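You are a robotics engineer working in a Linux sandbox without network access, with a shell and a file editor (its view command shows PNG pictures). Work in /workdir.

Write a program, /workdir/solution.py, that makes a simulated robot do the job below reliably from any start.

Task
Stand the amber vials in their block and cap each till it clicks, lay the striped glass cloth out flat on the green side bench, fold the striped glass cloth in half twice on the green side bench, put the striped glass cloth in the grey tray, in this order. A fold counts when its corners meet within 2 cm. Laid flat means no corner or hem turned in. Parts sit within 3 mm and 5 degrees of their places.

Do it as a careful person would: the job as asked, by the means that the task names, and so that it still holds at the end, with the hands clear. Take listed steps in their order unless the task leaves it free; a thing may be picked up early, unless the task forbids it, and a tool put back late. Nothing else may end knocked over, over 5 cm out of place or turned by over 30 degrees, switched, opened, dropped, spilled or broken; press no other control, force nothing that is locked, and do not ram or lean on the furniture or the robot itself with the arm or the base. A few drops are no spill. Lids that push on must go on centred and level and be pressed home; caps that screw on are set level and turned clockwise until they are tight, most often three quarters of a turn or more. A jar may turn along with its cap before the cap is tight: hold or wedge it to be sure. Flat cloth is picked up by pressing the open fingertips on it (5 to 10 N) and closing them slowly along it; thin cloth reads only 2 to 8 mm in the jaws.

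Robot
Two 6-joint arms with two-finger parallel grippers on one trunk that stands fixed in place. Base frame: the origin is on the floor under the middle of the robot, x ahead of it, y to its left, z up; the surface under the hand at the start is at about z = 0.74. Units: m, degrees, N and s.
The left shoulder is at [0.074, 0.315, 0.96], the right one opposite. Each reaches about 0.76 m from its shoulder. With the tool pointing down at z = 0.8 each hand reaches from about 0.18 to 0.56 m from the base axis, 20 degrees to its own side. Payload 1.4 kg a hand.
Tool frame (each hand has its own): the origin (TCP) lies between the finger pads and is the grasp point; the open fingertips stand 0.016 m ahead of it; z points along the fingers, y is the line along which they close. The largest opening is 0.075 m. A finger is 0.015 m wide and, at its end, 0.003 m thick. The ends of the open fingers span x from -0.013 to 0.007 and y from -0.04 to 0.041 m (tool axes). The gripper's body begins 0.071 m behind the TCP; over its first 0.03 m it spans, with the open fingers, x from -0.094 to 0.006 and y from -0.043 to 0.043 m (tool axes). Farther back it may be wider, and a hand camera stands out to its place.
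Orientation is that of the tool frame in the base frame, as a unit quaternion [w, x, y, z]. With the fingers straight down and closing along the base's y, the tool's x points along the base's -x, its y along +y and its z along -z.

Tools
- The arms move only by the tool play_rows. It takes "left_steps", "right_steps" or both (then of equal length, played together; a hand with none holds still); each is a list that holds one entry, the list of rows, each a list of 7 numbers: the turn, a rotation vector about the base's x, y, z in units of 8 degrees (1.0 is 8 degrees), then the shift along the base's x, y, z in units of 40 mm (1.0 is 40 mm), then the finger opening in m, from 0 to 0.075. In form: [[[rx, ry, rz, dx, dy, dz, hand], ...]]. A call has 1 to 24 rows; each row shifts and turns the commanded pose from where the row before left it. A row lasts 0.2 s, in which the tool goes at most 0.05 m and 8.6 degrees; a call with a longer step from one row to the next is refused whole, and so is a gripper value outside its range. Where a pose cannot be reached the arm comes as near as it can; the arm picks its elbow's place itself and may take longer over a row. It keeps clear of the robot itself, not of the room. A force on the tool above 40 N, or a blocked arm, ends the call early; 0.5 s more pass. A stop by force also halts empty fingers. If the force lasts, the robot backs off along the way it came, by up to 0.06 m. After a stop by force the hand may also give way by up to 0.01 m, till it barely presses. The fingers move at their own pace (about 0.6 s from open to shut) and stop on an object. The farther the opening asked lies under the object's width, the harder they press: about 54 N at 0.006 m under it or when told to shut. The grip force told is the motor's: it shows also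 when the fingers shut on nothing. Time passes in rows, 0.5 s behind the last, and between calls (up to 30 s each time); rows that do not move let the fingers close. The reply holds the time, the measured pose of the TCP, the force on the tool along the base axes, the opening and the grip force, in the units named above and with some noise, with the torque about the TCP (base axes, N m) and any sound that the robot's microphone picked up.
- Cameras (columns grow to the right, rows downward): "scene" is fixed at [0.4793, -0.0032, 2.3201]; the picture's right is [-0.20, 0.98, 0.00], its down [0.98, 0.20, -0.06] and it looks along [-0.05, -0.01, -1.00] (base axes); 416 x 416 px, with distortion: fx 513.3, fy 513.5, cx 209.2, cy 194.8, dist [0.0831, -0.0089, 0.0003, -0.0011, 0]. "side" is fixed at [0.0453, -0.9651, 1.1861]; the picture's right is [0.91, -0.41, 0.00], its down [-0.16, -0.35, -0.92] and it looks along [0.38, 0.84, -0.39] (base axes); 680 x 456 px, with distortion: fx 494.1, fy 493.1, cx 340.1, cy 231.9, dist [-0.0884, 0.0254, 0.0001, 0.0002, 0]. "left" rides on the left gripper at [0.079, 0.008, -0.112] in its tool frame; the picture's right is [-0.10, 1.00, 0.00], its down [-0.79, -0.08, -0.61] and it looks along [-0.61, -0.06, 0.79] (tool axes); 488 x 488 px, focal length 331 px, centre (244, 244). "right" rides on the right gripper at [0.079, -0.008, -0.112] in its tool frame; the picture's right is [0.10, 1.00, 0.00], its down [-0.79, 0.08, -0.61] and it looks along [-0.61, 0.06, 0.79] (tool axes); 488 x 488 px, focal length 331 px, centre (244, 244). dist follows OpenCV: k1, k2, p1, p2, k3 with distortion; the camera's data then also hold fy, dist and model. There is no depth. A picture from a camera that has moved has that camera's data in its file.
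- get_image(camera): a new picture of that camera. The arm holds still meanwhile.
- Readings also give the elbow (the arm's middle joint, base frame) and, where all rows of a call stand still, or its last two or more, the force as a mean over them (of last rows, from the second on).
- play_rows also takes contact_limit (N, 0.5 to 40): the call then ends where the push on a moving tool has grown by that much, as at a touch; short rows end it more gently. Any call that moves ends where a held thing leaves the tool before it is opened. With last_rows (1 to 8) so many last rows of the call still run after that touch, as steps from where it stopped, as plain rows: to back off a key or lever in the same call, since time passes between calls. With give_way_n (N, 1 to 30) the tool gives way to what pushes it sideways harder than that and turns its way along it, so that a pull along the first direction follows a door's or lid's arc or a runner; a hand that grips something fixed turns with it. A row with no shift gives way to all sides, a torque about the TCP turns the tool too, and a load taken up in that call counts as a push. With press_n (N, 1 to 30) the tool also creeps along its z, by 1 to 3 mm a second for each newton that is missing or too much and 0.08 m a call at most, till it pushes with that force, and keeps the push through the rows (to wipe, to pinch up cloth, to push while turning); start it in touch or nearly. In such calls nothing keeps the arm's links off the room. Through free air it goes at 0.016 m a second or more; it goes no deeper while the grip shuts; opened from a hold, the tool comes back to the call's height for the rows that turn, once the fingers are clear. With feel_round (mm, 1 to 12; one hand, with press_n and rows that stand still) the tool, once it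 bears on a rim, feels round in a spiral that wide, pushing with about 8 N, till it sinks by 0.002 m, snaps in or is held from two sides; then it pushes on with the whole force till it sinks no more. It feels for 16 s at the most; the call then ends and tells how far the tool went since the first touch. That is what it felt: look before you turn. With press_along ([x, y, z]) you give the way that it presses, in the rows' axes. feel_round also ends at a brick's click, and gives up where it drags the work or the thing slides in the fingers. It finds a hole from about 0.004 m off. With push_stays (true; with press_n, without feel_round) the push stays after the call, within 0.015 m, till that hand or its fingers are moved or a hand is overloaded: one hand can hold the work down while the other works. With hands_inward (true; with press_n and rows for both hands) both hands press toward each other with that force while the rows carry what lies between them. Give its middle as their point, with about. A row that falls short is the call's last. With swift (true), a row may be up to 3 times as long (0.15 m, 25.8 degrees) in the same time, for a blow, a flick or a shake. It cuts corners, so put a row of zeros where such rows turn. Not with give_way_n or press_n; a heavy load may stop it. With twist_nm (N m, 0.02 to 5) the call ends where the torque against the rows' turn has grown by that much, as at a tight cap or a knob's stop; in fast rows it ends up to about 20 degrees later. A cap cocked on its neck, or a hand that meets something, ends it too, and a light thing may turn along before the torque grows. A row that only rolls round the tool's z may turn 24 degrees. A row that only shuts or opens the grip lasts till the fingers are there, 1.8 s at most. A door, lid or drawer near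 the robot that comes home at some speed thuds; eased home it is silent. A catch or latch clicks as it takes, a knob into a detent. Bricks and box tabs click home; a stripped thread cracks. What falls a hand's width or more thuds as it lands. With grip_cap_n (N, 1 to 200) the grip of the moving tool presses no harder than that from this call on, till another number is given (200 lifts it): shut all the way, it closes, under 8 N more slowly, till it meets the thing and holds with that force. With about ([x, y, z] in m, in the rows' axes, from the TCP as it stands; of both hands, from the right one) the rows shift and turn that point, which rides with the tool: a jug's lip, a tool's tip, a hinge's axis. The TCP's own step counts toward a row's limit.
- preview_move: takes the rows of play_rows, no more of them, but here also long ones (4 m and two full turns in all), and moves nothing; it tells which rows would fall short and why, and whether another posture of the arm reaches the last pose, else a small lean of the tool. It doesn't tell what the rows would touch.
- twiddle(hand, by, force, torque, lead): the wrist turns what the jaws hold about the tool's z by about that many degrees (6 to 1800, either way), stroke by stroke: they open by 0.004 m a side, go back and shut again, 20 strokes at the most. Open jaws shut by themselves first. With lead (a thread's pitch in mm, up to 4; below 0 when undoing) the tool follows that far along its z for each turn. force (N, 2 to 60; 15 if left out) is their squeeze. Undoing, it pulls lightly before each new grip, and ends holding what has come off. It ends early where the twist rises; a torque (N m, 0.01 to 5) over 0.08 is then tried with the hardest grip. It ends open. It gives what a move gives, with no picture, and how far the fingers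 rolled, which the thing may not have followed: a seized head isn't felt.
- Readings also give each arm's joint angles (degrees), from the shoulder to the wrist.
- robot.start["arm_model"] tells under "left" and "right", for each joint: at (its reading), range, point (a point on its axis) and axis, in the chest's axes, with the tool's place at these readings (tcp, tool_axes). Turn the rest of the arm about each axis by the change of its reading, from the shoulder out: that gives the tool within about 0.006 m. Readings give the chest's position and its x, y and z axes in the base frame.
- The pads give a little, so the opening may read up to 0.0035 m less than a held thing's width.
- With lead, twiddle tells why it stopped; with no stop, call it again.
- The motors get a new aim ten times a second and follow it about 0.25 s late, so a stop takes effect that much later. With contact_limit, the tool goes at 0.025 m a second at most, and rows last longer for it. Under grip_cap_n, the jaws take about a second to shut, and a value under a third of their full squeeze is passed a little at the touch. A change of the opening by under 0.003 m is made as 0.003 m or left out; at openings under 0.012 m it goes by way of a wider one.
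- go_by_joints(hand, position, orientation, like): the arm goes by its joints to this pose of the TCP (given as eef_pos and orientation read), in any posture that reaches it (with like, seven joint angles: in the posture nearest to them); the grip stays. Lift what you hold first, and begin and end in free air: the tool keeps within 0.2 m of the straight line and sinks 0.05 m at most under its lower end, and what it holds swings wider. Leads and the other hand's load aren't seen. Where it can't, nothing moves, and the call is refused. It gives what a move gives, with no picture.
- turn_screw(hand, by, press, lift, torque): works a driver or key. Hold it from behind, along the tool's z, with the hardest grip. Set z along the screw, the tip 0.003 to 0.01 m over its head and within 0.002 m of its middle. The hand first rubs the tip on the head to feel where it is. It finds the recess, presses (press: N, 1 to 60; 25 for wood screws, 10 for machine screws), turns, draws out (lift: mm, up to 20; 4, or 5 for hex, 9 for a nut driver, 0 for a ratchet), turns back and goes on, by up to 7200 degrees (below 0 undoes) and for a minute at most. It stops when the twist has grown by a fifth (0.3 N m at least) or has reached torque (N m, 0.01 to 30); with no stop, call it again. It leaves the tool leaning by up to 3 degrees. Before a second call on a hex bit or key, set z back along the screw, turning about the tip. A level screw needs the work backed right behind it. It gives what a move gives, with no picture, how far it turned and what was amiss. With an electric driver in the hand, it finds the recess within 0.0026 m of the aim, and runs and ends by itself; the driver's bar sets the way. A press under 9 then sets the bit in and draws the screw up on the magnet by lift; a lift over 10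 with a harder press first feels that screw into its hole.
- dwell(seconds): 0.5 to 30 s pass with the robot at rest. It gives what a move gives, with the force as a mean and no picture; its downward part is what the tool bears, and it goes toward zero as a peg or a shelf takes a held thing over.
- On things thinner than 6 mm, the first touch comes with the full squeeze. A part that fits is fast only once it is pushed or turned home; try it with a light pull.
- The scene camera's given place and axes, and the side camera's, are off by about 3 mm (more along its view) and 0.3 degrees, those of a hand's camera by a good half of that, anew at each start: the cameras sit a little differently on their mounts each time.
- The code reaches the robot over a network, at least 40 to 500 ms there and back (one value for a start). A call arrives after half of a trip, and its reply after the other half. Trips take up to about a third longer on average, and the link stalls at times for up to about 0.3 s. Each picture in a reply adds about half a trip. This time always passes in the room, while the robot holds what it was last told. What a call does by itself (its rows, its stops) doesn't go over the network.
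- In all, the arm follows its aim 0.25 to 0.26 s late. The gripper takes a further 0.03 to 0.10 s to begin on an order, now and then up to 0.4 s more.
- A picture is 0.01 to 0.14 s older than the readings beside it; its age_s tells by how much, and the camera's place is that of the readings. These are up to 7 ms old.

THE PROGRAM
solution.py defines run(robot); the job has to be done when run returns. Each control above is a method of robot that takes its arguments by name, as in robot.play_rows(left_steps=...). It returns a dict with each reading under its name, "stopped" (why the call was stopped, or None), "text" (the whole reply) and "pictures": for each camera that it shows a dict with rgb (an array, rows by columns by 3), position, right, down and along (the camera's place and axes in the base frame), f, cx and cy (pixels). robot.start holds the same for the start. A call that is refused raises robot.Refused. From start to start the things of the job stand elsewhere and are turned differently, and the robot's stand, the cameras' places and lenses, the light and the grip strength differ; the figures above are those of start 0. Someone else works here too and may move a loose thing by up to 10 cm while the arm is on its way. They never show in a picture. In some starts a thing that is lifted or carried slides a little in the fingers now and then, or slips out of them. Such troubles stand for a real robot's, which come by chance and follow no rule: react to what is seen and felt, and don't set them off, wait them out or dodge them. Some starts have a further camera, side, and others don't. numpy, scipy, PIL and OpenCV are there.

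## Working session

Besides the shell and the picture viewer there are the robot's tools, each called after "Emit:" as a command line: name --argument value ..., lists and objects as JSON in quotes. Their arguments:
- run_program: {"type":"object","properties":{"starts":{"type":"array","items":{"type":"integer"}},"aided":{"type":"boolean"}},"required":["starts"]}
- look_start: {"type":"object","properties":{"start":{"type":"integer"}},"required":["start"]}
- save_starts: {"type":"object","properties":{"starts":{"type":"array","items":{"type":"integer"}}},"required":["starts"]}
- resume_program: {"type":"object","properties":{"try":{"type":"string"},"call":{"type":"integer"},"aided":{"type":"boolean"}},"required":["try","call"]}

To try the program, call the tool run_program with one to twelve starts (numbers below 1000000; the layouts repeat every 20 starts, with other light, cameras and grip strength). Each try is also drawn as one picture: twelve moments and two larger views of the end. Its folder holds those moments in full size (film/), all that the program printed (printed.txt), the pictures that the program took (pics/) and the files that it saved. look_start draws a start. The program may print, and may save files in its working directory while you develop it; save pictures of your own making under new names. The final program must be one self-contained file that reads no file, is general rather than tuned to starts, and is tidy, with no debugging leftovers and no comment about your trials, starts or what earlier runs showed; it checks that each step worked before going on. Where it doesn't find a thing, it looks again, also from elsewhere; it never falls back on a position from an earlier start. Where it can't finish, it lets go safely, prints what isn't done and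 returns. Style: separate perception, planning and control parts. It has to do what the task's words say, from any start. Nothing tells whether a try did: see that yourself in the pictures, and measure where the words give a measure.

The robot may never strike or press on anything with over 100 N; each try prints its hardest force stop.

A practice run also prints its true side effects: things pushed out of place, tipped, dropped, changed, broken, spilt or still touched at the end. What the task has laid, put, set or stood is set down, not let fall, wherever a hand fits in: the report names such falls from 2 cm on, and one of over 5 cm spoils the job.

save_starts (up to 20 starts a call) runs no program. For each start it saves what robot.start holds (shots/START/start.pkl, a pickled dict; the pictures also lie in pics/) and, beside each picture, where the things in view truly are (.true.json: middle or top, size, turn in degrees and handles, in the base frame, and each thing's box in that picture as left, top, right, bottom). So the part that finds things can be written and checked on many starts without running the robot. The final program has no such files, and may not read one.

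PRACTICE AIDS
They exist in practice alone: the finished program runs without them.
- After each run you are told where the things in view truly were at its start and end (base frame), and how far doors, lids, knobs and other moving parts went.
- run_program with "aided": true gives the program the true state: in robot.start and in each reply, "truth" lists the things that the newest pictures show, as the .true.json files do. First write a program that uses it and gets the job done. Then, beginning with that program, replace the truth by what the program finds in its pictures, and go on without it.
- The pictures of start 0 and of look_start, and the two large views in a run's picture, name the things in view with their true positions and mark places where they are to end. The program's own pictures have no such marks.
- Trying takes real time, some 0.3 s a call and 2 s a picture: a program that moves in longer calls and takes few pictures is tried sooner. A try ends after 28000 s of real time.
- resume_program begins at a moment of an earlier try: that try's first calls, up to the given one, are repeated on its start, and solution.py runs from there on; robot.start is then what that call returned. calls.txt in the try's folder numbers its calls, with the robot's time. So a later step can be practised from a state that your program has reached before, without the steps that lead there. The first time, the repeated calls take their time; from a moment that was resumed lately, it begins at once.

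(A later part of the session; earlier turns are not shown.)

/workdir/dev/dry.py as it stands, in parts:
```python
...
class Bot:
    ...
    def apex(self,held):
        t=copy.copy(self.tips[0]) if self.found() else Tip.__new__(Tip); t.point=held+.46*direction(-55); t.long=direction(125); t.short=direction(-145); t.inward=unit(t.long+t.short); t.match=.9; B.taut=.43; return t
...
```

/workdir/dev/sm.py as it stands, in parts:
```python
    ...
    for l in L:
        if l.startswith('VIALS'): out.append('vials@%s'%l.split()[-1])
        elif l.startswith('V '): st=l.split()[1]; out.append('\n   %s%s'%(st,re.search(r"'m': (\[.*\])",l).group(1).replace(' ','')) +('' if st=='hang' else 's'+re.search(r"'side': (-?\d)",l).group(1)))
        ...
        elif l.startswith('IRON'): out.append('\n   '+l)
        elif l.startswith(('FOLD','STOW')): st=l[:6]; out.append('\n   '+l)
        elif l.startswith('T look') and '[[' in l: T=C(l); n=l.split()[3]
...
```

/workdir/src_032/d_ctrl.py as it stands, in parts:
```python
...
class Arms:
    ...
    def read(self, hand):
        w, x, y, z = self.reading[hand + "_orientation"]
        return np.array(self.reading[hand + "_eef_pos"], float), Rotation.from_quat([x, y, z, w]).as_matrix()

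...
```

Emit:
run_program --starts '[532,533,534,535,536,537,538,539,540,541,542,543]' --aided true

```text
start 532: the program ran to its end; ended at 1299 s after 855 calls; force stops 0; side effects: none; picture: runs/033_start532/film.png
truly, at the start (base frame, m): amber vial middle [0.562, 0.374, 0.766], turned 141.0 degrees; amber vial middle [0.47, 0.171, 0.766], turned -125.0 degrees; amber vial middle [0.309, 0.223, 0.766], turned -84.0 degrees; amber vial middle [0.293, 0.307, 0.766], turned -162.0 degrees; white snap cap middle [0.688, 0.231, 0.746], turned -58.0 degrees; white snap cap middle [0.242, 0.369, 0.746], turned -106.0 degrees; white snap cap middle [0.322, 0.433, 0.746], turned -73.0 degrees; white snap cap middle [0.498, 0.063, 0.746], turned -158.0 degrees; striped glass cloth middle [0.445, -0.11, 0.76], its own corners [[0.547, -0.074, 0.741], [0.54, -0.182, 0.741], [0.395, -0.083, 0.779], [0.31, 0.013, 0.745]], 26% lying open; green side bench top [0.492, -0.04, 0.74], turned -90.0 degrees; grey tray top [0.493, -0.378, 0.744], turned -93.0 degrees; long vial block middle [0.392, 0.33, 0.751], turned -90.0 degrees
truly, at the end (base frame, m): amber vial middle [0.392, 0.397, 0.772], turned 123.0 degrees; amber vial middle [0.393, 0.355, 0.772], turned -67.0 degrees; amber vial middle [0.393, 0.313, 0.772], turned -25.0 degrees; amber vial middle [0.394, 0.271, 0.772], turned -164.0 degrees; white snap cap middle [0.392, 0.397, 0.795], turned -51.0 degrees; white snap cap middle [0.394, 0.271, 0.795], turned -127.0 degrees; white snap cap middle [0.393, 0.313, 0.795], turned -114.0 degrees; white snap cap middle [0.393, 0.355, 0.795], turned -129.0 degrees; striped glass cloth middle [0.492, 0.032, 0.745], its own corners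 [[0.617, -0.208, 0.758], [0.299, -0.17, 0.752], [0.398, 0.247, 0.754], [0.624, 0.221, 0.743]], 82% lying open; green side bench top [0.492, -0.04, 0.74], turned -90.0 degrees; grey tray top [0.492, -0.382, 0.744], turned -92.0 degrees; long vial block middle [0.393, 0.334, 0.751], turned -90.0 degrees; grey tray middle [0.492, -0.382, 0.755], turned -92.0 degrees

start 533: the program ran to its end; ended at 1139 s after 775 calls; force stops 0; side effects: none; picture: runs/033_start533/film.png
truly, at the start (base frame, m): amber vial middle [0.349, -0.102, 0.766], turned 133.0 degrees; amber vial middle [0.43, 0.275, 0.766], turned -140.0 degrees; amber vial middle [0.646, 0.044, 0.766], turned 18.0 degrees; amber vial middle [0.555, 0.194, 0.766], turned 116.0 degrees; white snap cap middle [0.699, 0.242, 0.746], turned 57.0 degrees; white snap cap middle [0.351, -0.012, 0.746], turned 128.0 degrees; white snap cap middle [0.337, 0.348, 0.746], turned -16.0 degrees; white snap cap middle [0.367, 0.141, 0.746], turned -171.0 degrees; striped glass cloth middle [0.476, -0.306, 0.76], its own corners [[0.587, -0.305, 0.741], [0.534, -0.406, 0.741], [0.44, -0.28, 0.787], [0.419, -0.162, 0.746]], 25% lying open; green side bench top [0.592, -0.24, 0.74], turned -90.0 degrees; grey tray top [0.621, -0.606, 0.744], turned -111.0 degrees; long vial block middle [0.492, 0.13, 0.751], turned -90.0 degrees
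truly, at the end (base frame, m): amber vial middle [0.5, 0.108, 0.772], turned 178.0 degrees; amber vial middle [0.501, 0.065, 0.772], turned -124.0 degrees; amber vial middle [0.497, 0.192, 0.772], turned 54.0 degrees; amber vial middle [0.498, 0.15, 0.772], turned 136.0 degrees; white snap cap middle [0.497, 0.192, 0.795], turned 35.0 degrees; white snap cap middle [0.498, 0.15, 0.795], turned 177.0 degrees; white snap cap middle [0.501, 0.065, 0.795], turned -24.0 degrees; white snap cap middle [0.5, 0.108, 0.795], turned -142.0 degrees; striped glass cloth middle [0.632, -0.603, 0.748], its own corners [[0.693, -0.72, 0.745], [0.687, -0.72, 0.746], [0.718, -0.73, 0.746], [0.695, -0.708, 0.764]], 27% lying open; green side bench top [0.592, -0.24, 0.74], turned -90.0 degrees; grey tray top [0.626, -0.599, 0.744], turned -110.0 degrees

start 534: the program ran to its end; ended at 1236 s after 775 calls; force stops 1, the hardest at 40 N; side effects: none; picture: runs/033_start534/film.png
truly, at the start (base frame, m): amber vial middle [0.333, 0.371, 0.766], turned -68.0 degrees; amber vial middle [0.316, 0.428, 0.766], turned -43.0 degrees; amber vial middle [0.563, 0.461, 0.766], turned 88.0 degrees; amber vial middle [0.515, 0.538, 0.766], turned -7.0 degrees; white snap cap middle [0.421, 0.524, 0.746], turned 178.0 degrees; white snap cap middle [0.587, 0.14, 0.746], turned 165.0 degrees; white snap cap middle [0.503, 0.112, 0.746], turned -10.0 degrees; white snap cap middle [0.475, 0.264, 0.746], turned -144.0 degrees; striped glass cloth middle [0.427, -0.049, 0.759], its own corners [[0.542, -0.077, 0.741], [0.486, -0.167, 0.741], [0.415, -0.031, 0.763], [0.374, 0.092, 0.745]], 26% lying open; green side bench top [0.492, 0.01, 0.74], turned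 -90.0 degrees; grey tray top [0.495, -0.328, 0.744], turned -83.0 degrees; long vial block middle [0.392, 0.38, 0.751], turned -90.0 degrees
truly, at the end (base frame, m): amber vial middle [0.397, 0.322, 0.772], turned -84.0 degrees; amber vial middle [0.397, 0.364, 0.772], turned -31.0 degrees; amber vial middle [0.397, 0.448, 0.772], turned 61.0 degrees; amber vial middle [0.397, 0.405, 0.772], turned -46.0 degrees; white snap cap middle [0.397, 0.364, 0.795], turned -174.0 degrees; white snap cap middle [0.397, 0.448, 0.795], turned -138.0 degrees; white snap cap middle [0.397, 0.405, 0.795], turned 13.0 degrees; white snap cap middle [0.397, 0.322, 0.795], turned -139.0 degrees; striped glass cloth middle [0.494, -0.321, 0.749], its own corners [[0.605, -0.372, 0.772], [0.616, -0.378, 0.749], [0.618, -0.391, 0.749], [0.615, -0.39, 0.747]], 26% lying open; green side bench top [0.492, 0.01, 0.74], turned -90.0 degrees; grey tray top [0.491, -0.331, 0.744], turned -81.0 degrees; long vial block middle [0.397, 0.384, 0.751], turned -90.0 degrees; grey tray middle [0.491, -0.331, 0.755], turned -81.0 degrees

start 535: the program ran to its end; ended at 1485 s after 903 calls; force stops 0; side effects: none; picture: runs/033_start535/film.png
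truly, at the start (base frame, m): amber vial middle [0.382, 0.393, 0.766], turned 87.0 degrees; amber vial middle [0.566, 0.115, 0.766], turned -76.0 degrees; amber vial middle [0.37, 0.227, 0.766], turned -107.0 degrees; amber vial middle [0.546, 0.191, 0.766], turned -134.0 degrees; white snap cap middle [0.393, 0.577, 0.746], turned -116.0 degrees; white snap cap middle [0.654, 0.31, 0.746], turned 162.0 degrees; white snap cap middle [0.556, 0.465, 0.746], turned -85.0 degrees; white snap cap middle [0.515, 0.247, 0.746], turned -141.0 degrees; striped glass cloth middle [0.418, 0.053, 0.759], its own corners [[0.532, 0.048, 0.741], [0.488, -0.046, 0.741], [0.406, 0.078, 0.769], [0.339, 0.181, 0.741]], 25% lying open; green side bench top [0.542, 0.01, 0.74], turned -90.0 degrees; grey tray top [0.465, -0.414, 0.744], turned -114.0 degrees; long vial block middle [0.442, 0.38, 0.751], turned -90.0 degrees
truly, at the end (base frame, m): amber vial middle [0.441, 0.368, 0.772], turned 110.0 degrees; amber vial middle [0.441, 0.452, 0.772], turned -67.0 degrees; amber vial middle [0.441, 0.327, 0.772], turned -93.0 degrees; amber vial middle [0.442, 0.41, 0.772], turned -82.0 degrees; white snap cap middle [0.441, 0.327, 0.795], turned -157.0 degrees; white snap cap middle [0.441, 0.452, 0.795], turned 162.0 degrees; white snap cap middle [0.442, 0.41, 0.795], turned -103.0 degrees; white snap cap middle [0.441, 0.368, 0.795], turned -135.0 degrees; striped glass cloth middle [0.525, 0.077, 0.745], its own corners [[0.62, -0.205, 0.752], [0.512, 0.081, 0.745], [0.307, 0.265, 0.744], [0.616, 0.25, 0.751]], 46% lying open; green side bench top [0.542, 0.01, 0.74], turned -90.0 degrees; grey tray top [0.466, -0.418, 0.744], turned -113.0 degrees; long vial block middle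 [0.441, 0.389, 0.751], turned -90.0 degrees; grey tray middle [0.466, -0.418, 0.755], turned -113.0 degrees

start 536: the program ran to its end; ended at 1096 s after 544 calls; force stops 0; side effects: none; picture: runs/033_start536/film.png
truly, at the start (base frame, m): amber vial middle [0.381, 0.581, 0.766], turned 13.0 degrees; amber vial middle [0.554, 0.512, 0.766], turned 167.0 degrees; amber vial middle [0.365, 0.385, 0.766], turned 48.0 degrees; amber vial middle [0.319, 0.278, 0.766], turned 15.0 degrees; white snap cap middle [0.306, 0.455, 0.746], turned 66.0 degrees; white snap cap middle [0.335, 0.53, 0.746], turned -110.0 degrees; white snap cap middle [0.601, 0.393, 0.746], turned 14.0 degrees; white snap cap middle [0.386, 0.285, 0.746], turned 176.0 degrees; striped glass cloth middle [0.521, 0.083, 0.763], its own corners [[0.627, 0.048, 0.741], [0.546, -0.036, 0.741], [0.489, 0.108, 0.79], [0.51, 0.217, 0.743]], 24% lying open; grey tray top [0.527, -0.203, 0.744], turned -96.0 degrees; long vial block middle [0.442, 0.48, 0.751], turned -90.0 degrees; grey tray middle [0.527, -0.203, 0.755], turned -96.0 degrees
truly, at the end (base frame, m): amber vial middle [0.447, 0.501, 0.772], turned 11.0 degrees; amber vial middle [0.448, 0.544, 0.772], turned 133.0 degrees; amber vial middle [0.448, 0.459, 0.772], turned 73.0 degrees; amber vial middle [0.447, 0.417, 0.772], turned 18.0 degrees; white snap cap middle [0.447, 0.417, 0.795], turned 33.0 degrees; white snap cap middle [0.447, 0.501, 0.795], turned -161.0 degrees; white snap cap middle [0.448, 0.544, 0.795], turned 5.0 degrees; white snap cap middle [0.448, 0.459, 0.795], turned 179.0 degrees; striped glass cloth middle [0.388, 0.113, 0.745], its own corners [[0.501, -0.038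, 0.748], [0.489, -0.04, 0.741], [0.454, 0.328, 0.741], [0.457, 0.325, 0.753]], 42% lying open; green side bench top [0.542, 0.11, 0.74], turned -90.0 degrees; grey tray top [0.527, -0.21, 0.744], turned -95.0 degrees; long vial block middle [0.447, 0.481, 0.751], turned -90.0 degrees

start 537: the program ran to its end; ended at 1593 s after 1029 calls; force stops 1, the hardest at 40 N; side effects: none; picture: runs/033_start537/film.png
truly, at the start (base frame, m): amber vial middle [0.442, 0.232, 0.766], turned 166.0 degrees; amber vial middle [0.332, 0.514, 0.766], turned 164.0 degrees; amber vial middle [0.476, 0.625, 0.766], turned -20.0 degrees; amber vial middle [0.374, 0.278, 0.766], turned 138.0 degrees; white snap cap middle [0.373, 0.423, 0.746], turned 157.0 degrees; white snap cap middle [0.363, 0.624, 0.746], turned 18.0 degrees; white snap cap middle [0.316, 0.339, 0.746], turned 55.0 degrees; white snap cap middle [0.468, 0.344, 0.746], turned -90.0 degrees; striped glass cloth middle [0.472, 0.045, 0.759], its own corners [[0.585, 0.055, 0.741], [0.549, -0.054, 0.741], [0.417, 0.082, 0.742], [0.386, 0.166, 0.742]], 28% lying open; green side bench top [0.542, 0.11, 0.74], turned -90.0 degrees; grey tray top [0.529, -0.265, 0.744], turned -108.0 degrees; long vial block middle [0.442, 0.48, 0.751], turned -90.0 degrees; grey tray middle [0.529, -0.265, 0.755], turned -108.0 degrees
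truly, at the end (base frame, m): amber vial middle [0.452, 0.503, 0.772], turned -145.0 degrees; amber vial middle [0.452, 0.462, 0.772], turned 167.0 degrees; amber vial middle [0.453, 0.546, 0.772], turned -18.0 degrees; amber vial middle [0.451, 0.42, 0.772], turned 141.0 degrees; white snap cap middle [0.452, 0.462, 0.795], turned 135.0 degrees; white snap cap middle [0.453, 0.546, 0.795], turned -30.0 degrees; white snap cap middle [0.451, 0.42, 0.795], turned 47.0 degrees; white snap cap middle [0.452, 0.503, 0.795], turned -57.0 degrees; striped glass cloth middle [0.517, -0.263, 0.749], its own corners [[0.604, -0.376, 0.75], [0.605, -0.367, 0.745], [0.588, -0.36, 0.774], [0.595, -0.365, 0.764]], 26% lying open; green side bench top [0.542, 0.11, 0.74], turned -90.0 degrees; grey tray top [0.523, -0.266, 0.744], turned -106.0 degrees; long vial block middle [0.452, 0.483, 0.751], turned -91.0 degrees; grey tray middle [0.523, -0.266, 0.755], turned -106.0 degrees

start 538: the program ran to its end; ended at 1335 s after 813 calls; force stops 0; side effects: none; picture: runs/033_start538/film.png
truly, at the start (base frame, m): amber vial middle [0.415, 0.571, 0.766], turned -3.0 degrees; amber vial middle [0.334, 0.459, 0.766], turned 7.0 degrees; amber vial middle [0.418, 0.4, 0.766], turned 104.0 degrees; amber vial middle [0.485, 0.53, 0.766], turned -175.0 degrees; white snap cap middle [0.326, 0.281, 0.746], turned -18.0 degrees; white snap cap middle [0.351, 0.355, 0.746], turned 41.0 degrees; white snap cap middle [0.385, 0.458, 0.746], turned -88.0 degrees; white snap cap middle [0.616, 0.37, 0.746], turned 100.0 degrees; striped glass cloth middle [0.52, 0.01, 0.762], its own corners [[0.621, 0.027, 0.741], [0.6, -0.076, 0.746], [0.477, 0.024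, 0.754], [0.429, 0.136, 0.745]], 27% lying open; green side bench top [0.592, 0.01, 0.74], turned -90.0 degrees; grey tray top [0.558, -0.298, 0.744], turned -90.0 degrees; long vial block middle [0.492, 0.38, 0.751], turned -90.0 degrees
truly, at the end (base frame, m): amber vial middle [0.502, 0.404, 0.772], turned -8.0 degrees; amber vial middle [0.5, 0.321, 0.772], turned -23.0 degrees; amber vial middle [0.501, 0.362, 0.772], turned 127.0 degrees; amber vial middle [0.502, 0.446, 0.772], turned 158.0 degrees; white snap cap middle [0.5, 0.321, 0.795], turned -14.0 degrees; white snap cap middle [0.501, 0.362, 0.795], turned 30.0 degrees; white snap cap middle [0.502, 0.404, 0.795], turned -76.0 degrees; white snap cap middle [0.502, 0.446, 0.795], turned 94.0 degrees; striped glass cloth middle [0.563, -0.293, 0.748], its own corners [[0.683, -0.354, 0.764], [0.628, -0.365, 0.753], [0.69, -0.372, 0.748], [0.672, -0.374, 0.75]], 26% lying open; green side bench top [0.592, 0.01, 0.74], turned -90.0 degrees; grey tray top [0.562, -0.293, 0.744], turned -88.0 degrees; long vial block middle [0.501, 0.383, 0.751], turned -91.0 degrees

start 539: the program ran to its end; ended at 1444 s after 818 calls; force stops 0; side effects: none; picture: runs/033_start539/film.png
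truly, at the start (base frame, m): amber vial middle [0.632, 0.423, 0.766], turned 143.0 degrees; amber vial middle [0.579, 0.15, 0.766], turned 159.0 degrees; amber vial middle [0.501, 0.142, 0.766], turned 86.0 degrees; amber vial middle [0.463, 0.19, 0.766], turned 121.0 degrees; white snap cap middle [0.339, 0.314, 0.746], turned 53.0 degrees; white snap cap middle [0.631, 0.298, 0.746], turned -12.0 degrees; white snap cap middle [0.351, 0.622, 0.746], turned 97.0 degrees; white snap cap middle [0.541, 0.504, 0.746], turned -93.0 degrees; striped glass cloth middle [0.44, 0.0, 0.762], its own corners [[0.555, 0.022, 0.741], [0.534, -0.083, 0.741], [0.411, -0.009, 0.793], [0.326, 0.11, 0.741]], 27% lying open; green side bench top [0.542, 0.01, 0.74], turned -90.0 degrees; grey tray top [0.558, -0.405, 0.744], turned -81.0 degrees; long vial block middle [0.442, 0.38, 0.751], turned -90.0 degrees
truly, at the end (base frame, m): amber vial middle [0.452, 0.449, 0.772], turned 131.0 degrees; amber vial middle [0.451, 0.408, 0.772], turned 165.0 degrees; amber vial middle [0.451, 0.365, 0.772], turned 104.0 degrees; amber vial middle [0.451, 0.323, 0.772], turned 144.0 degrees; white snap cap middle [0.451, 0.323, 0.795], turned 50.0 degrees; white snap cap middle [0.452, 0.449, 0.795], turned 28.0 degrees; white snap cap middle [0.451, 0.365, 0.795], turned 48.0 degrees; white snap cap middle [0.451, 0.408, 0.795], turned -116.0 degrees; striped glass cloth middle [0.549, -0.402, 0.748], its own corners [[0.66, -0.478, 0.75], [0.653, -0.472, 0.755], [0.685, -0.466, 0.745], [0.682, -0.451, 0.755]], 27% lying open; green side bench top [0.542, 0.01, 0.74], turned -90.0 degrees; grey tray top [0.551, -0.404, 0.744], turned -80.0 degrees; long vial block middle [0.451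, 0.386, 0.751], turned -91.0 degrees; grey tray middle [0.551, -0.404, 0.755], turned -80.0 degrees

start 540: the program ran to its end; ended at 1474 s after 845 calls; force stops 0; side effects: none; picture: runs/033_start540/film.png
truly, at the start (base frame, m): amber vial middle [0.515, 0.42, 0.766], turned 52.0 degrees; amber vial middle [0.289, 0.198, 0.766], turned 8.0 degrees; amber vial middle [0.665, 0.475, 0.766], turned -99.0 degrees; amber vial middle [0.597, 0.507, 0.766], turned 42.0 degrees; white snap cap middle [0.367, 0.4, 0.746], turned 42.0 degrees; white snap cap middle [0.497, 0.167, 0.746], turned -69.0 degrees; white snap cap middle [0.316, 0.267, 0.746], turned 51.0 degrees; white snap cap middle [0.392, 0.197, 0.746], turned -103.0 degrees; striped glass cloth middle [0.489, -0.044, 0.763], its own corners [[0.587, -0.025, 0.741], [0.57, -0.131, 0.741], [0.483, -0.042, 0.785], [0.416, 0.075, 0.742]], 23% lying open; green side bench top [0.542, 0.01, 0.74], turned -90.0 degrees; grey tray top [0.472, -0.409, 0.744], turned -94.0 degrees; long vial block middle [0.442, 0.38, 0.751], turned -90.0 degrees
truly, at the end (base frame, m): amber vial middle [0.444, 0.366, 0.772], turned 56.0 degrees; amber vial middle [0.443, 0.324, 0.772], turned 31.0 degrees; amber vial middle [0.445, 0.449, 0.772], turned -126.0 degrees; amber vial middle [0.444, 0.408, 0.772], turned 61.0 degrees; white snap cap middle [0.444, 0.366, 0.795], turned 23.0 degrees; white snap cap middle [0.445, 0.449, 0.795], turned -53.0 degrees; white snap cap middle [0.443, 0.324, 0.795], turned 59.0 degrees; white snap cap middle [0.444, 0.408, 0.795], turned -86.0 degrees; striped glass cloth middle [0.363, -0.018, 0.743], its own corners [[0.301, -0.307, 0.754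], [0.486, -0.089, 0.741], [0.286, 0.27, 0.752], [0.507, 0.053, 0.741]], 56% lying open; green side bench top [0.542, 0.01, 0.74], turned -90.0 degrees; grey tray top [0.471, -0.413, 0.744], turned -94.0 degrees; long vial block middle [0.444, 0.386, 0.751], turned -90.0 degrees; grey tray middle [0.471, -0.413, 0.755], turned -94.0 degrees

start 541: the program ran to its end; ended at 1169 s after 756 calls; force stops 0; side effects: none; picture: runs/033_start541/film.png
truly, at the start (base frame, m): amber vial middle [0.39, 0.589, 0.766], turned -47.0 degrees; amber vial middle [0.596, 0.54, 0.766], turned -127.0 degrees; amber vial middle [0.554, 0.588, 0.766], turned 1.0 degrees; amber vial middle [0.515, 0.471, 0.766], turned -142.0 degrees; white snap cap middle [0.446, 0.196, 0.746], turned 1.0 degrees; white snap cap middle [0.294, 0.512, 0.746], turned -32.0 degrees; white snap cap middle [0.317, 0.378, 0.746], turned 79.0 degrees; white snap cap middle [0.262, 0.36, 0.746], turned 68.0 degrees; striped glass cloth middle [0.484, 0.062, 0.76], its own corners [[0.588, 0.021, 0.741], [0.509, -0.054, 0.762], [0.453, 0.102, 0.785], [0.49, 0.187, 0.741]], 23% lying open; green side bench top [0.542, 0.01, 0.74], turned -90.0 degrees; grey tray top [0.496, -0.39, 0.744], turned -80.0 degrees; long vial block middle [0.442, 0.38, 0.751], turned -90.0 degrees
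truly, at the end (base frame, m): amber vial middle [0.443, 0.323, 0.772], turned -87.0 degrees; amber vial middle [0.443, 0.449, 0.772], turned -129.0 degrees; amber vial middle [0.443, 0.407, 0.772], turned 15.0 degrees; amber vial middle [0.443, 0.364, 0.772], turned -124.0 degrees; white snap cap middle [0.443, 0.449, 0.795], turned -95.0 degrees; white snap cap middle [0.443, 0.407, 0.795], turned -75.0 degrees; white snap cap middle [0.443, 0.364, 0.795], turned 61.0 degrees; white snap cap middle [0.443, 0.323, 0.795], turned 52.0 degrees; striped glass cloth middle [0.49, -0.389, 0.748], its own corners [[0.618, -0.455, 0.749], [0.613, -0.442, 0.752], [0.614, -0.438, 0.745], [0.616, -0.44, 0.747]], 27% lying open; green side bench top [0.542, 0.01, 0.74], turned -90.0 degrees; grey tray top [0.492, -0.388, 0.744], turned -78.0 degrees; long vial block middle [0.443, 0.386, 0.751], turned -90.0 degrees; grey tray middle [0.492, -0.388, 0.755], turned -78.0 degrees

start 542: the program ran to its end; ended at 1712 s after 865 calls; force stops 1, the hardest at 40 N; side effects: none; picture: runs/033_start542/film.png
truly, at the start (base frame, m): amber vial middle [0.512, 0.531, 0.766], turned -118.0 degrees; amber vial middle [0.303, 0.291, 0.766], turned -128.0 degrees; amber vial middle [0.478, 0.473, 0.766], turned 55.0 degrees; amber vial middle [0.538, 0.198, 0.766], turned 138.0 degrees; white snap cap middle [0.268, 0.493, 0.746], turned -164.0 degrees; white snap cap middle [0.308, 0.362, 0.746], turned 178.0 degrees; white snap cap middle [0.442, 0.258, 0.746], turned 18.0 degrees; white snap cap middle [0.512, 0.348, 0.746], turned 155.0 degrees; striped glass cloth middle [0.437, -0.021, 0.76], its own corners [[0.548, -0.038, 0.741],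 [0.484, -0.122, 0.741], [0.432, -0.01, 0.783], [0.366, 0.124, 0.741]], 26% lying open; green side bench top [0.492, 0.01, 0.74], turned -90.0 degrees; grey tray top [0.461, -0.309, 0.744], turned -107.0 degrees; long vial block middle [0.392, 0.38, 0.751], turned -90.0 degrees; grey tray middle [0.461, -0.309, 0.755], turned -107.0 degrees
truly, at the end (base frame, m): amber vial middle [0.398, 0.446, 0.772], turned -155.0 degrees; amber vial middle [0.397, 0.32, 0.772], turned -127.0 degrees; amber vial middle [0.398, 0.362, 0.772], turned 87.0 degrees; amber vial middle [0.398, 0.404, 0.772], turned 149.0 degrees; white snap cap middle [0.398, 0.362, 0.795], turned 152.0 degrees; white snap cap middle [0.397, 0.32, 0.795], turned 104.0 degrees; white snap cap middle [0.398, 0.404, 0.795], turned 24.0 degrees; white snap cap middle [0.398, 0.446, 0.795], turned -171.0 degrees; striped glass cloth middle [0.456, -0.314, 0.748], its own corners [[0.537, -0.428, 0.759], [0.506, -0.4, 0.75], [0.544, -0.428, 0.752], [0.534, -0.427, 0.758]], 26% lying open; green side bench top [0.492, 0.01, 0.74], turned -90.0 degrees; grey tray top [0.454, -0.31, 0.744], turned -105.0 degrees; long vial block middle [0.398, 0.383, 0.751], turned -90.0 degrees; grey tray middle [0.454, -0.31, 0.755], turned -105.0 degrees

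start 543: the program ran to its end; ended at 1055 s after 675 calls; force stops 0; side effects: none; picture: runs/033_start543/film.png
truly, at the start (base frame, m): amber vial middle [0.589, 0.37, 0.766], turned -1.0 degrees; amber vial middle [0.299, 0.215, 0.766], turned -170.0 degrees; amber vial middle [0.594, 0.02, 0.766], turned -37.0 degrees; amber vial middle [0.457, 0.054, 0.766], turned -140.0 degrees; white snap cap middle [0.333, 0.09, 0.746], turned -95.0 degrees; white snap cap middle [0.347, 0.157, 0.746], turned 167.0 degrees; white snap cap middle [0.52, 0.288, 0.746], turned -81.0 degrees; white snap cap middle [0.371, 0.25, 0.746], turned 100.0 degrees; striped glass cloth middle [0.508, -0.197, 0.761], its own corners [[0.609, -0.224, 0.741], [0.53, -0.302, 0.758], [0.479, -0.16, 0.791], [0.506, -0.051, 0.746]], 24% lying open; green side bench top [0.542, -0.19, 0.74], turned -90.0 degrees; grey tray top [0.476, -0.535, 0.744], turned -71.0 degrees; long vial block middle [0.442, 0.18, 0.751], turned -90.0 degrees; grey tray middle [0.476, -0.535, 0.755], turned -71.0 degrees
truly, at the end (base frame, m): amber vial middle [0.433, 0.207, 0.772], turned -9.0 degrees; amber vial middle [0.433, 0.122, 0.772], turned -149.0 degrees; amber vial middle [0.433, 0.248, 0.772], turned 31.0 degrees; amber vial middle [0.433, 0.164, 0.772], turned -106.0 degrees; white snap cap middle [0.433, 0.207, 0.795], turned -67.0 degrees; white snap cap middle [0.433, 0.164, 0.795], turned -176.0 degrees; white snap cap middle [0.433, 0.248, 0.795], turned -39.0 degrees; white snap cap middle [0.433, 0.122, 0.795], turned 110.0 degrees; striped glass cloth middle [0.347, 0.107, 0.747], its own corners [[0.406, 0.254, 0.755], [0.418, 0.261, 0.77], [0.465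, -0.049, 0.742], [0.459, -0.047, 0.741]], 39% lying open; green side bench top [0.542, -0.19, 0.74], turned -90.0 degrees; grey tray top [0.473, -0.53, 0.744], turned -71.0 degrees; grey tray middle [0.473, -0.53, 0.755], turned -71.0 degrees; long vial block middle [0.433, 0.185, 0.751], turned -90.0 degrees
```

```bash
cd /workdir; python3 - <<'E'
s=open('/workdir/dev/sm.py').read()
s=s.replace("elif l.startswith(('FOLD','STOW')): st=l[:6]","elif l.startswith('  apex'): out.append('apex(%s)'%l.split()[-1].replace('np.float64(','').strip(')'))\n        elif l.startswith('  keep'): out.append(l[2:8])\n        elif l.startswith('TRIAL'): st='FOLD 1'; out.append('\\n   '+l)\n        elif l.startswith(('FOLD','STOW')): st=l[:6]")
s=s.replace("out.append('vials@%s'%l.split()[-1])","out=['vials@%s'%l.split()[-1]]")
open('/workdir/dev/sm.py','w').write(s)
E
python3 dev/sm.py 033 | sed 's/{stopped in row [0-9]* (left hand)}//g; s/{stopped in row [0-9]* (right hand}//g' | cut -c1-200
```

```text
532 vials@289.9 #269 -> .27 [151 234 122 236.] [ 0 0 .15 -.32] 53 23  
   hang[0.62] o1.9 tail(0.92) o2.2 taut0.559 keep l apex(0.95) o2.2 taut0.422 #336 -> .98 [464 326 446 324.] [.94 .92 .91 .48] 18 5  
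   edge[0.94,0.92]s1 o2.4/2.2 taut0.420 #364 -> .98 [466 322 452 319.] [.89 .94 .92 0 ] 16 1  
   IRON 3 #384 -> 1.00 [469 327 453 328.] [.91 .92 .91 .52] 17 5  
   IRON 3 #402 -> .99 [467 327 451 324.] [.87 .91 .9 .28] 20 4  
   edge[0.87,0.91]s1 o2.4/2.2 taut0.414 #431 -> .97 [464 322 450 325.] [.87 .87 .9 .29] 20 3  
   IRON 3 #450 -> .99 [466 326 453 331.] [.89 .95 .93 .58] 18 4  
   FOLD 1 o2.2/2.2 #471 -> [5, 27] mm1.47 
   TRIAL 0.048 C 0.0 o5.4 #502 -> [6, 26] mm2.62 
   TRIAL 0.072 B 0.0 o5.9 #531 -> [14, 27] mm6.00 
   TRIAL 0.06 A 0.0 o8.4 #561 -> [30, 27] mm8.81 
   TRIAL 0.072 C 0.0 o4.9 #591 -> [28, 27] mm12.62 #602 -> [28, 27] 
   edge[0.96,0.68]s1 o2.4/2.4 taut0.429 #632 -> .45 [470 165 439 137.] [.04 .39 .65 0 ] 11 8  
   edge[0.0,0.65]s-1 o4.3/2.7 taut0.423 #657 -> .45 [468 158 460 121.] [ .9 .89 .71 -.37] 20 5  
   edge[0.9,0.89]s1 o2.4/2.2 taut0.430 #687 -> .47 [468 160 465 126.] [ .32 -.02 .5 .14] 21 4  
   hang[0.5] o3.8 tail(0.63) o2.4 taut0.448 tail(0.0) tail(0.89) o1.9 taut0.441 tail(-0.05) tail(-0.11) o1.9 taut0.516 keep l apex(0.93) o2.4 taut0.409 #825 -> .84 [467 329 432 236.] [ .89 .9 .54 -.89
533 vials@333.2 #323 -> .25 [185 226 235 107.] [-.29 0 0 .6 ] 34 42  
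   hang[0.6]  o1.9 tail(-0.14) tail(0.0) o2.3 taut0.499 keep l apex(0.93) o2.3 taut0.351 #403 -> .79 [377 332 388 30.] [ .74 .91 .61 -.04] 26 11  
   edge[0.74,0.91]s1 o3.0/1.9 taut0.334 #433 -> .81 [368 328 417 302.] [.84 .91 .89 0 ] 24 12  
   edge[0.84,0.91]s1 o3.4/1.9 taut0.330 #461 -> .81 [376 325 406 304.] [.78 .92 .87 0 ] 17 10  
   edge[0.78,0.92]s1 o3.4/0.0 [TROUBLE the fingers did not catch the cloth] #480 -> .79 [350 322 412 298.] [.83 .7 .94 0 ] 20 8  
   hang[0.94] o2.7 tail(-0.35) tail(0.4) o2.7 taut0.534 keep r apex(0.66)  [TROUBLE tip the hands were stopped: stopped in row 3 (left h] apex(0.77) o1.9 taut0.404 #572 -> .96 [426 332 448 328.] [ .87
   IRON 1 #592 -> .97 [469 282 448 332.] [ .9 0 .77 -.33] 44 13  
   FOLD 1 o2.3/2.3 #614 -> [15, 10] mm1.25 
   TRIAL 0.072 B 0.0 o3.4 #642 -> [14, 36] mm6.94 
   TRIAL 0.048 C 0.0 o3.8 #672 -> [13, 31] mm8.00 
   FOLD 2 0.06 B 0.0 o3.4 #700 -> 49 mm1.96 
   STOW o1.9 #735 -> 36 mm2.44
534 vials@355.5 #291 -> .27 [100 276 165 242.] [0 0 .81 .12] 35 15  
   hang[0.81] o2.2 tail(0.92) o1.9 taut0.573 keep l apex(0.92) o2.6 taut0.422 #356 -> .97 [469 332 464 314.] [.92 .88 .39 .51] 14 13  
   edge[0.92,0.88]s1 o2.2/2.2 taut0.432 #386 -> 1.00 [464 325 480 328.] [.93 .44 .9 .89] 8 6  
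   edge[0.89,0.9]s-1 o1.6/2.6 taut0.446 #416 -> 1.00 [466 333 468 319.] [.92 .93 .88 .04] 10 4  
   edge[0.92,0.93]s1 o2.2/2.2 taut0.427 #446 -> .99 [468 328 470 324.] [.84 .93 .82 .75] 6 2  
   FOLD 1 o2.2/2.2 #467 -> [4, 15] mm0.92 
   TRIAL 0.06 C 0.015 o3.8 #498 -> [3, 15] mm3.75 
   TRIAL 0.072 A 0.015 o3.8 #529 -> [4, 15] mm10.12 
   TRIAL 0.048 B 0.015 o6.1 #560 -> [12, 15] mm14.19 #571 -> [12, 15] 
   edge[0.92,0.22]s-1 o2.6/2.6 taut0.431 #600 -> .51 [384 239 458 159.] [ .73 -.05 .24 .18] 27 18  
   edge[0.73,0.0]s1 o2.2/1.9 taut0.440 #629 -> .55 [469 196 476 16.] [.39 .26 .88 .5 ] 24 12  
   edge[0.5,0.88]s-1 o1.9/1.6 taut0.434 #658 -> .99 [472 334 462 322.] [.91 .93 .82 .78] 10 9  
   FOLD 1 o2.2/2.2 #678 -> [24, 5] mm2.02 
   FOLD 2 0.048 B 0.0 o3.8 #710 -> 37 mm2.50 
   STOW  o2.6 #746 -> 32 mm2.37
535 vials@427.6 #342 -> .24 [101 261 109 235.] [-.12 0 .43 0 ] 50 20  
   hang[0.43] o1.4 tail(0.94) o2.0 taut0.577 keep r apex(None) apex(None) #396 -> .56 [550 311 446 27.] [ 0 -.14 .95 0 ] 105 7  
   edge[0.0,0.95]s-1 o2.6/2.3 taut0.421 #422 -> .94 [471 329 458 294.] [ .94 .94 .71 -.17] 16 9  
   edge[0.94,0.94]s1 o2.3/2.3 taut0.434 #452 -> 1.00 [468 328 476 33.] [.9 .95 .92 .89] 6 3 flat 
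   FOLD 1 o2.3/2.3 #473 -> [11, 7] mm0.62 
   TRIAL 0.072 C 0.015 o4.9 #502 -> [15, 7] mm11.75 
   TRIAL 0.06 A 0.0 o5.2 #530 -> [18, 7] mm11.94 
   TRIAL 0.048 B 0.0 o4.1 #561 -> [14, 6] mm10.25 
   TRIAL 0.06 C 0.0 o4.9 #593 -> [7, 6] mm12.62 #604 -> [7, 6] 
   edge[0.95,0.6]s1 o3.5/2.3 taut0.434 #635 -> .50 [470 162 464 141.] [-.03 .06 0 .91] 14 1  
   edge[0.91,-0.21]s-1 o2.6/4.1 taut0.429 #661 -> .48 [477 130 468 154.] [.87 .72 0 .52] 25 6  
   edge[0.87,0.72]s1 o2.3/3.2 taut0.431 #691 -> .45 [445 156 469 142.] [.73 .71 .9 .66] 14 8  
   edge[0.73,0.71]s1 o3.5/8.4 taut0.413 #721 -> .46 [449 160 462 145.] [.62 .06 .07 .75] 16 7  
   hang[0.75] o2.9 tail(0.04) tail(0.0) o8.4 taut0.538 keep r apex(0.81) o2.6 taut0.440 #798 -> .50 [ 4 517 464 331.] [.05 .05 0 .77] 20 11  
   hang[0.77] o2.6 tail(0.38) tail(0.0) o2.3 taut0.584 keep r apex(0.87) o2.3 taut0.426 #875 -> .45 [ 4 565 458 308.] [0 0 0 .87] 11 18 
536 vials@440.1 #279 -> .24 [111 232 168 218.] [ 0 -.06 .43 -.04] 34 26  
   hang[0.43] o2.1 tail(0.79) o2.1 taut0.565 keep l apex(0.96) o2.5 taut0.413 #343 -> .96 [471 320 452 33.] [.92 .92 .45 .56] 11 12  
   edge[0.92,0.92]s1 o2.3/1.9 taut0.424 #371 -> .98 [464 334 468 33.] [.92 .96 .9 .95] 10 5 flat 
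   FOLD 1  o2.1/2.5 #396 -> [8, 12] mm0.66 
   TRIAL 0.048 B 0.015 o3.4 #426 -> [9, 12] mm8.29 
   TRIAL 0.072 C 0.0 o4.6 #458 -> [13, 11] mm7.75 
   TRIAL 0.06 C 0.015 o4.7 #487 -> [24, 11] mm9.69 
   TRIAL 0.072 A 0.0 o5.9 #516 -> [15, 12] mm13.56
537 vials@475.8 #382 -> .27 [127 258 162 246.] [ .02 -.41 0 .12] 34 42  
   hang[0.12] o4.0 tail(0.39) tail(0.19) o1.9 taut0.448 tail(0.0) tail(0.06) o2.5 taut0.564 keep r apex(None) apex(None) #483 -> .56 [565 13 445 318.] [0 0 0 .98] 107 18  
   edge[0.98,0.0]s-1 o2.1/3.2 taut0.411 #512 -> .98 [450 323 462 33.] [.9 .12 .61 .87] 20 4  
   IRON 1 #532 -> 1.00 [462 326 462 332.] [.91 .72 .65 .92] 11 4  
   IRON 1 #549 -> 1.00 [460 326 468 332.] [.92 .73 .8 .89] 12 2  
   FOLD 1 o2.2/2.1 #569 -> [10, 26] mm1.63 
   TRIAL 0.048 C 0.015 o2.2 #601 -> [10, 39] mm8.79 
   TRIAL 0.06 A 0.0 o4.0 #631 -> [8, 30] mm7.56 
   TRIAL 0.072 B 0.015 o4.3 #663 -> [10, 24] mm14.75 #674 -> [10, 24] 
   edge[0.96,-0.86]s1 o2.9/3.0 taut0.423 #711 -> .48 [475 116 465 168.] [.09 .31 .65 .62] 30 11  
   edge[0.62,0.65]s-1 o2.1/3.2 taut0.580 #745 -> .57 [443 21 571 314.] [.92 0 0 0 ] 88 25  
   edge[0.92,0.0]s1  [TROUBLE the hands were stopped: stopped in row 4 (left hand)] #764 -> .56 [425 27 577 315.] [.86 0 0 .12] 81 27  
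   edge[0.86,0.0]s1 o2.4/2.2 taut0.402 #795 -> .93 [454 304 457 318.] [.77 .48 0 .84] 15 5  
   IRON 2 #814 -> .93 [454 308 453 318.] [.78 .47 .3 .88] 17 5  
   IRON 2 #831 -> .95 [456 310 459 32.] [.82 .45 0 .91] 12 4  
   edge[0.91,-0.3]s-1 o2.2/2.1 taut0.429 #859 -> .97 [459 322 460 33.] [.89 .81 .26 .75] 17 5  
   edge[0.89,0.81]s1 o2.1/2.9 taut0.409 #888 -> .95 [452 312 460 318.] [.85 .56 .54 .9 ] 15 6  
   FOLD 1 o2.2/2.2 #910 -> [14, 12] mm2.42 
   FOLD 2 0.06 C 0.0 o3.7 #938 -> 69 mm1.12 
   STOW  o2.7 #979 -> 35 mm1.31
538 vials@348.4 #286 -> .26 [140 240 148 233.] [ .06 -.2 -.02 -.29] 32 29  
   hang[0.06] o2.0 tail(0.77) o2.1 taut0.522 keep l apex(0.96) o2.4 taut0.419 #350 -> .93 [468 335 466 267.] [.92 .95 .75 .34] 23 5  
   edge[0.92,0.95]s1 o2.4/2.2 taut0.426 #379 -> .98 [466 323 466 334.] [.91 .95 .9 .75] 11 8  
   FOLD 1  o2.1/2.2 #406 -> [8, 18] mm0.68 
   TRIAL 0.048 A 0.015 o3.6 #435 -> [14, 19] mm8.07 
   TRIAL 0.072 B 0.0 o2.8 #468 -> [46, 19] mm9.94 
   TRIAL 0.06 C 0.0 o3.5 #500 -> [40, 19] mm12.81 
   TRIAL 0.048 B 0.015 o4.3 #529 -> [27, 18] mm16.44 #540 -> [27, 18] 
   edge[0.95,-0.18]s-1 o2.4/2.9 taut0.439 #570 -> .58 [389 136 470 325.] [.92 .54 .26 .4 ] 36 48  
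   edge[0.92,0.54]s1 o2.2/2.8 taut0.462 #603 -> .63 [476 123 462 324.] [.6 .64 .58 .85] 22 37  
   edge[0.6,0.64]s1 o2.5/2.1 taut0.478 #634 -> .67 [496 146 450 315.] [-.34 .77 .75 .82] 7 9  
   edge[0.82,0.75]s-1 o2.2/2.4 taut0.416 #664 -> .98 [466 323 466 331.] [.92 .86 .85 .59] 11 6  
   edge[0.92,0.86]s1 o2.4/2.1 taut0.418 #693 -> .97 [462 319 466 327.] [.83 .9 .89 .84] 9 4 flat 
   FOLD 1 o2.2/2.5 #713 -> [26, 14] mm6.57 
   FOLD 2 0.06 C 0.015 o2.7 #738 -> 60 mm2.07 
   STOW o2.7 #774 -> 62 mm1.94
539 vials@538.9 #365 -> .26 [148 262 112 23.] [0 0 .31 0 ] 45 25  
   hang[0.51] o2.4 tail(0.57) o1.2 taut0.536 keep l apex(0.91) o2.4 taut0.375 #432 -> .97 [467 330 464 306.] [.91 .92 .91 .57] 14 11  
   edge[0.91,0.92]s1 o2.4/2.0 taut0.425 #460 -> .99 [466 328 468 322.] [.93 .93 .92 .87] 9 3 flat 
   FOLD 1 o2.0/2.0 #480 -> [4, 13] mm0.79 
   TRIAL 0.072 C 0.0 o3.2 #510 -> [4, 12] mm5.31 
   TRIAL 0.048 B 0.015 o3.6 #539 -> [19, 12] mm10.00 
   TRIAL 0.06 C 0.015 o4.4 #570 -> [9, 11] mm14.31 #581 -> [9, 11] 
   edge[0.97,0.0]s1 o3.2/2.4 taut0.424 #617 -> .46 [469 131 465 149.] [.34 .05 .78 .82] 13 5  
   edge[0.82,0.78]s-1 o2.4/2.4 taut0.428 #647 -> .49 [474 160 464 162.] [.87 .92 .51 .95] 11 7  
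   edge[0.87,0.92]s1 o2.0/5.2 taut0.431 #675 -> .49 [466 162 466 16.] [.4 .96 .84 .82] 6 3  
   edge[0.82,0.84]s-1 o1.2/2.4 taut0.434 #703 -> .97 [468 326 466 324.] [.9 .89 .8 .93] 7 5 flat 
   FOLD 1 o2.8/2.4 #723 -> [19, 19] mm3.23 
   FOLD 2 0.06 A 0.015 o6.0 #748 -> 29 mm2.01 
   STOW o3.2 #787 -> 35 mm2.37
540 vials@421.6 #304 -> .24 [114 208 166 222.] [0 0 .43 .31] 44 26  
   hang[0.68] o2.0 tail(0.92) o0.0 [TROUBLE tip the fingers did not catch the cloth] tail(0.26) o2.6 taut0.566 keep l apex(0.96) o2.6 taut0.417 #389 -> .98 [470 332 466 314.] [.91 .93 .86 .52] 10 6  
   edge[0.91,0.93]s1 o2.3/2.0 taut0.425 #418 -> .96 [462 330 448 295.] [.94 .96 .85 0 ] 29 16  
   IRON 3 #437 -> .97 [463 332 428 318.] [ .94 .95 .87 -.75] 28 4  
   IRON 3 #455 -> .97 [463 331 432 312.] [ .96 .96 .84 -.64] 25 2  
   edge[0.96,0.96]s1 o2.3/2.6 taut0.423 #484 -> .99 [462 332 470 318.] [.92 .96 .88 .67] 13 5  
   FOLD 1 o2.3/2.3 #504 -> [3, 9] mm1.18 
   TRIAL 0.06 B 0.015 o3.6 #534 -> [4, 10] mm3.32 
   TRIAL 0.072 B 0.015 o3.6 #565 -> [24, 10] mm7.12 #576 -> [24, 10] 
   edge[0.92,0.2]s-1 o2.6/2.6 taut0.427 #605 -> .49 [474 154 468 166.] [.73 .92 .62 .69] 5 6  
   edge[0.73,0.92]s1 o2.3/4.0 taut0.440 #634 -> .48 [468 150 462 166.] [.72 .1 .74 0 ] 8 6  
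   edge[0.0,0.74]s-1 o2.3/2.6 taut0.431 #662 -> .58 [381 292 468 164.] [ .02 -.11 .9 .25] 35 40  
   edge[0.25,0.9]s-1 o2.6/2.3 taut0.441 #692 -> .58 [371 302 486 15.] [ .02 -.11 .49 .59] 21 33  
   edge[0.59,-0.44]s-1 o2.6/2.6 taut0.461 #719 -> .58 [366 290 497 14.] [ .04 -.13 .06 .23] 25 39  
   hang[0.23] o3.0 tail(0.0) tail(0.89) o2.3 taut0.451 tail(0.38) tail(0.35) o2.6 taut0.569 keep r apex(None) apex(None) #817 -> .56 [576 3 430 32.] [.01 0 0 .54] 72 4 
541 vials@375.0 #317 -> .23 [146 166 113 245.] [0 0 0 .4] 69 8  
   hang[0.42] o2.6 tail(0.95) o0.0 [TROUBLE tip the fingers did not catch the cloth] tail(0.66) o0.0 [TROUBLE tip the fingers did not catch the cloth] tail(0.89) o2.0 taut0.540 keep l apex(None) apex(
   edge[0.0,0.95]s-1 o2.5/2.5 taut0.412 #436 -> .99 [469 330 474 318.] [.92 .94 .89 .71] 10 4  
   edge[0.92,0.94]s1  [TROUBLE the hands were stopped: stopped in row 3 (right hand] #458 -> .93 [412 338 480 312.] [-.99 .96 .94 .87] 17 25  
   edge[0.87,0.94]s-1 o2.0/2.3 taut0.418 #487 -> .98 [464 315 468 326.] [.93 .15 .9 .89] 18 5  
   IRON 1 #504 -> 1.00 [454 334 472 328.] [.95 .63 .9 .91] 17 4  
   IRON 1 #523 -> 1.00 [454 334 472 328.] [.91 .65 .9 .89] 17 4  
   edge[0.89,0.9]s-1 o2.1/2.3 taut0.431 #552 -> 1.00 [464 332 472 326.] [.92 .87 .92 .88] 9 4 flat 
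   FOLD 1 o2.1/2.1 #574 -> [17, 3] mm1.39 
   TRIAL 0.048 C 0.0 o6.2 #606 -> [9, 3] mm2.39 
   TRIAL 0.06 A 0.0 o3.5 #634 -> [20, 3] mm5.00 
   TRIAL 0.072 B 0.0 o3.1 #668 -> [25, 4] mm6.48 
   FOLD 2 0.048 C 0.015 o2.9 #695 -> 87 mm1.99 
   STOW o3.2 #728 -> 17 mm1.65
542 vials@416.6 #275 -> .25 [121 248 148 228.] [0 .29 0 .24] 42 34  
   hang[0.31] o1.9 tail(0.81) o1.9 taut0.549 keep l apex(0.93) o2.5 taut0.408 #347 -> .97 [463 330 464 32.] [.93 .93 .92 .83] 8 6 flat 
   FOLD 1 o2.2/2.2 #367 -> [4, 5] mm0.87 
   TRIAL 0.072 B 0.015 o3.7 #394 -> [4, 6] mm6.31 
   TRIAL 0.06 A 0.015 o3.4 #423 -> [13, 5] mm10.25 #434 -> [13, 5] 
   edge[0.94,0.91]s1 o1.9/8.1 taut0.442 #466 -> .50 [459 153 452 174.] [.36 .02 .6 .76] 20 10  
   edge[0.76,0.6]s-1 o2.5/2.5 taut0.424 #495 -> .56 [380 150 466 274.] [.07 .19 .46 .58] 36 43  
   edge[0.58,-0.51]s-1 o2.5/2.8 taut0.442 #524 -> .57 [383 138 480 275.] [ 0 -.04 .58 .84] 47 38  
   edge[0.84,0.58]s-1 o2.8/3.7 taut0.457 #554 -> .57 [390 132 478 264.] [ 0 -.04 .36 .26] 56 36  
   hang[0.36]  o3.7 tail(0.0) tail(-0.18) o0.0 [TROUBLE tip the fingers did not catch the cloth] tail(-0.34) [TROUBLE tip the cloth is out of reach] tail(-0.52) o2.2 taut0.442 tail(0.83) o3.1 taut0.48
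   FOLD 1 o2.2/2.2 #757 -> [26, 15] mm1.90 
   FOLD 2 0.048 C 0.0 o2.2 #783 -> 43 mm1.30 
   STOW  o1.9 #824 -> 46 mm1.19
543 vials@401.0 #325 -> .25 [155 144 242 167.] [.12 0 0 .69] 63 15  
   hang[0.69] o2.3 tail(0.76) o1.9 taut0.563 keep l apex(0.94) o2.3 taut0.416 #393 -> .97 [416 335 468 328.] [.9 0 .8 .74] 43 6  
   IRON 1 #412 -> .98 [414 337 468 33.] [.9 0 .8 .67] 46 6  
   IRON 1 #429 -> .98 [412 342 464 33.] [.94 0 .86 .84] 47 6  
   edge[0.84,0.86]s-1 o2.3/2.3 taut0.423 #458 -> .98 [414 341 464 326.] [.92 0 .87 .88] 47 5  
   IRON 1 #478 -> .98 [414 345 466 328.] [.91 0 .9 .91] 47 6  
   IRON 1 #495 -> .98 [414 345 464 33.] [.91 0 .92 .92] 48 5  
   FOLD 1 o2.3/1.9 #516 -> [8, 6] mm0.71 
   TRIAL 0.06 B 0.0 o6.5 #544 -> [8, 4] mm2.75 
   TRIAL 0.048 C 0.015 o4.2 #578 -> [8, 4] mm3.94 
   TRIAL 0.072 A 0.0 o3.0 #609 -> [7, 30] mm8.44 
   TRIAL 0.06 B 0.015 o3.4 #637 -> [8, 7] mm11.44 [TROUBLE the block was not found] [TROUBLE the block was not found]
```

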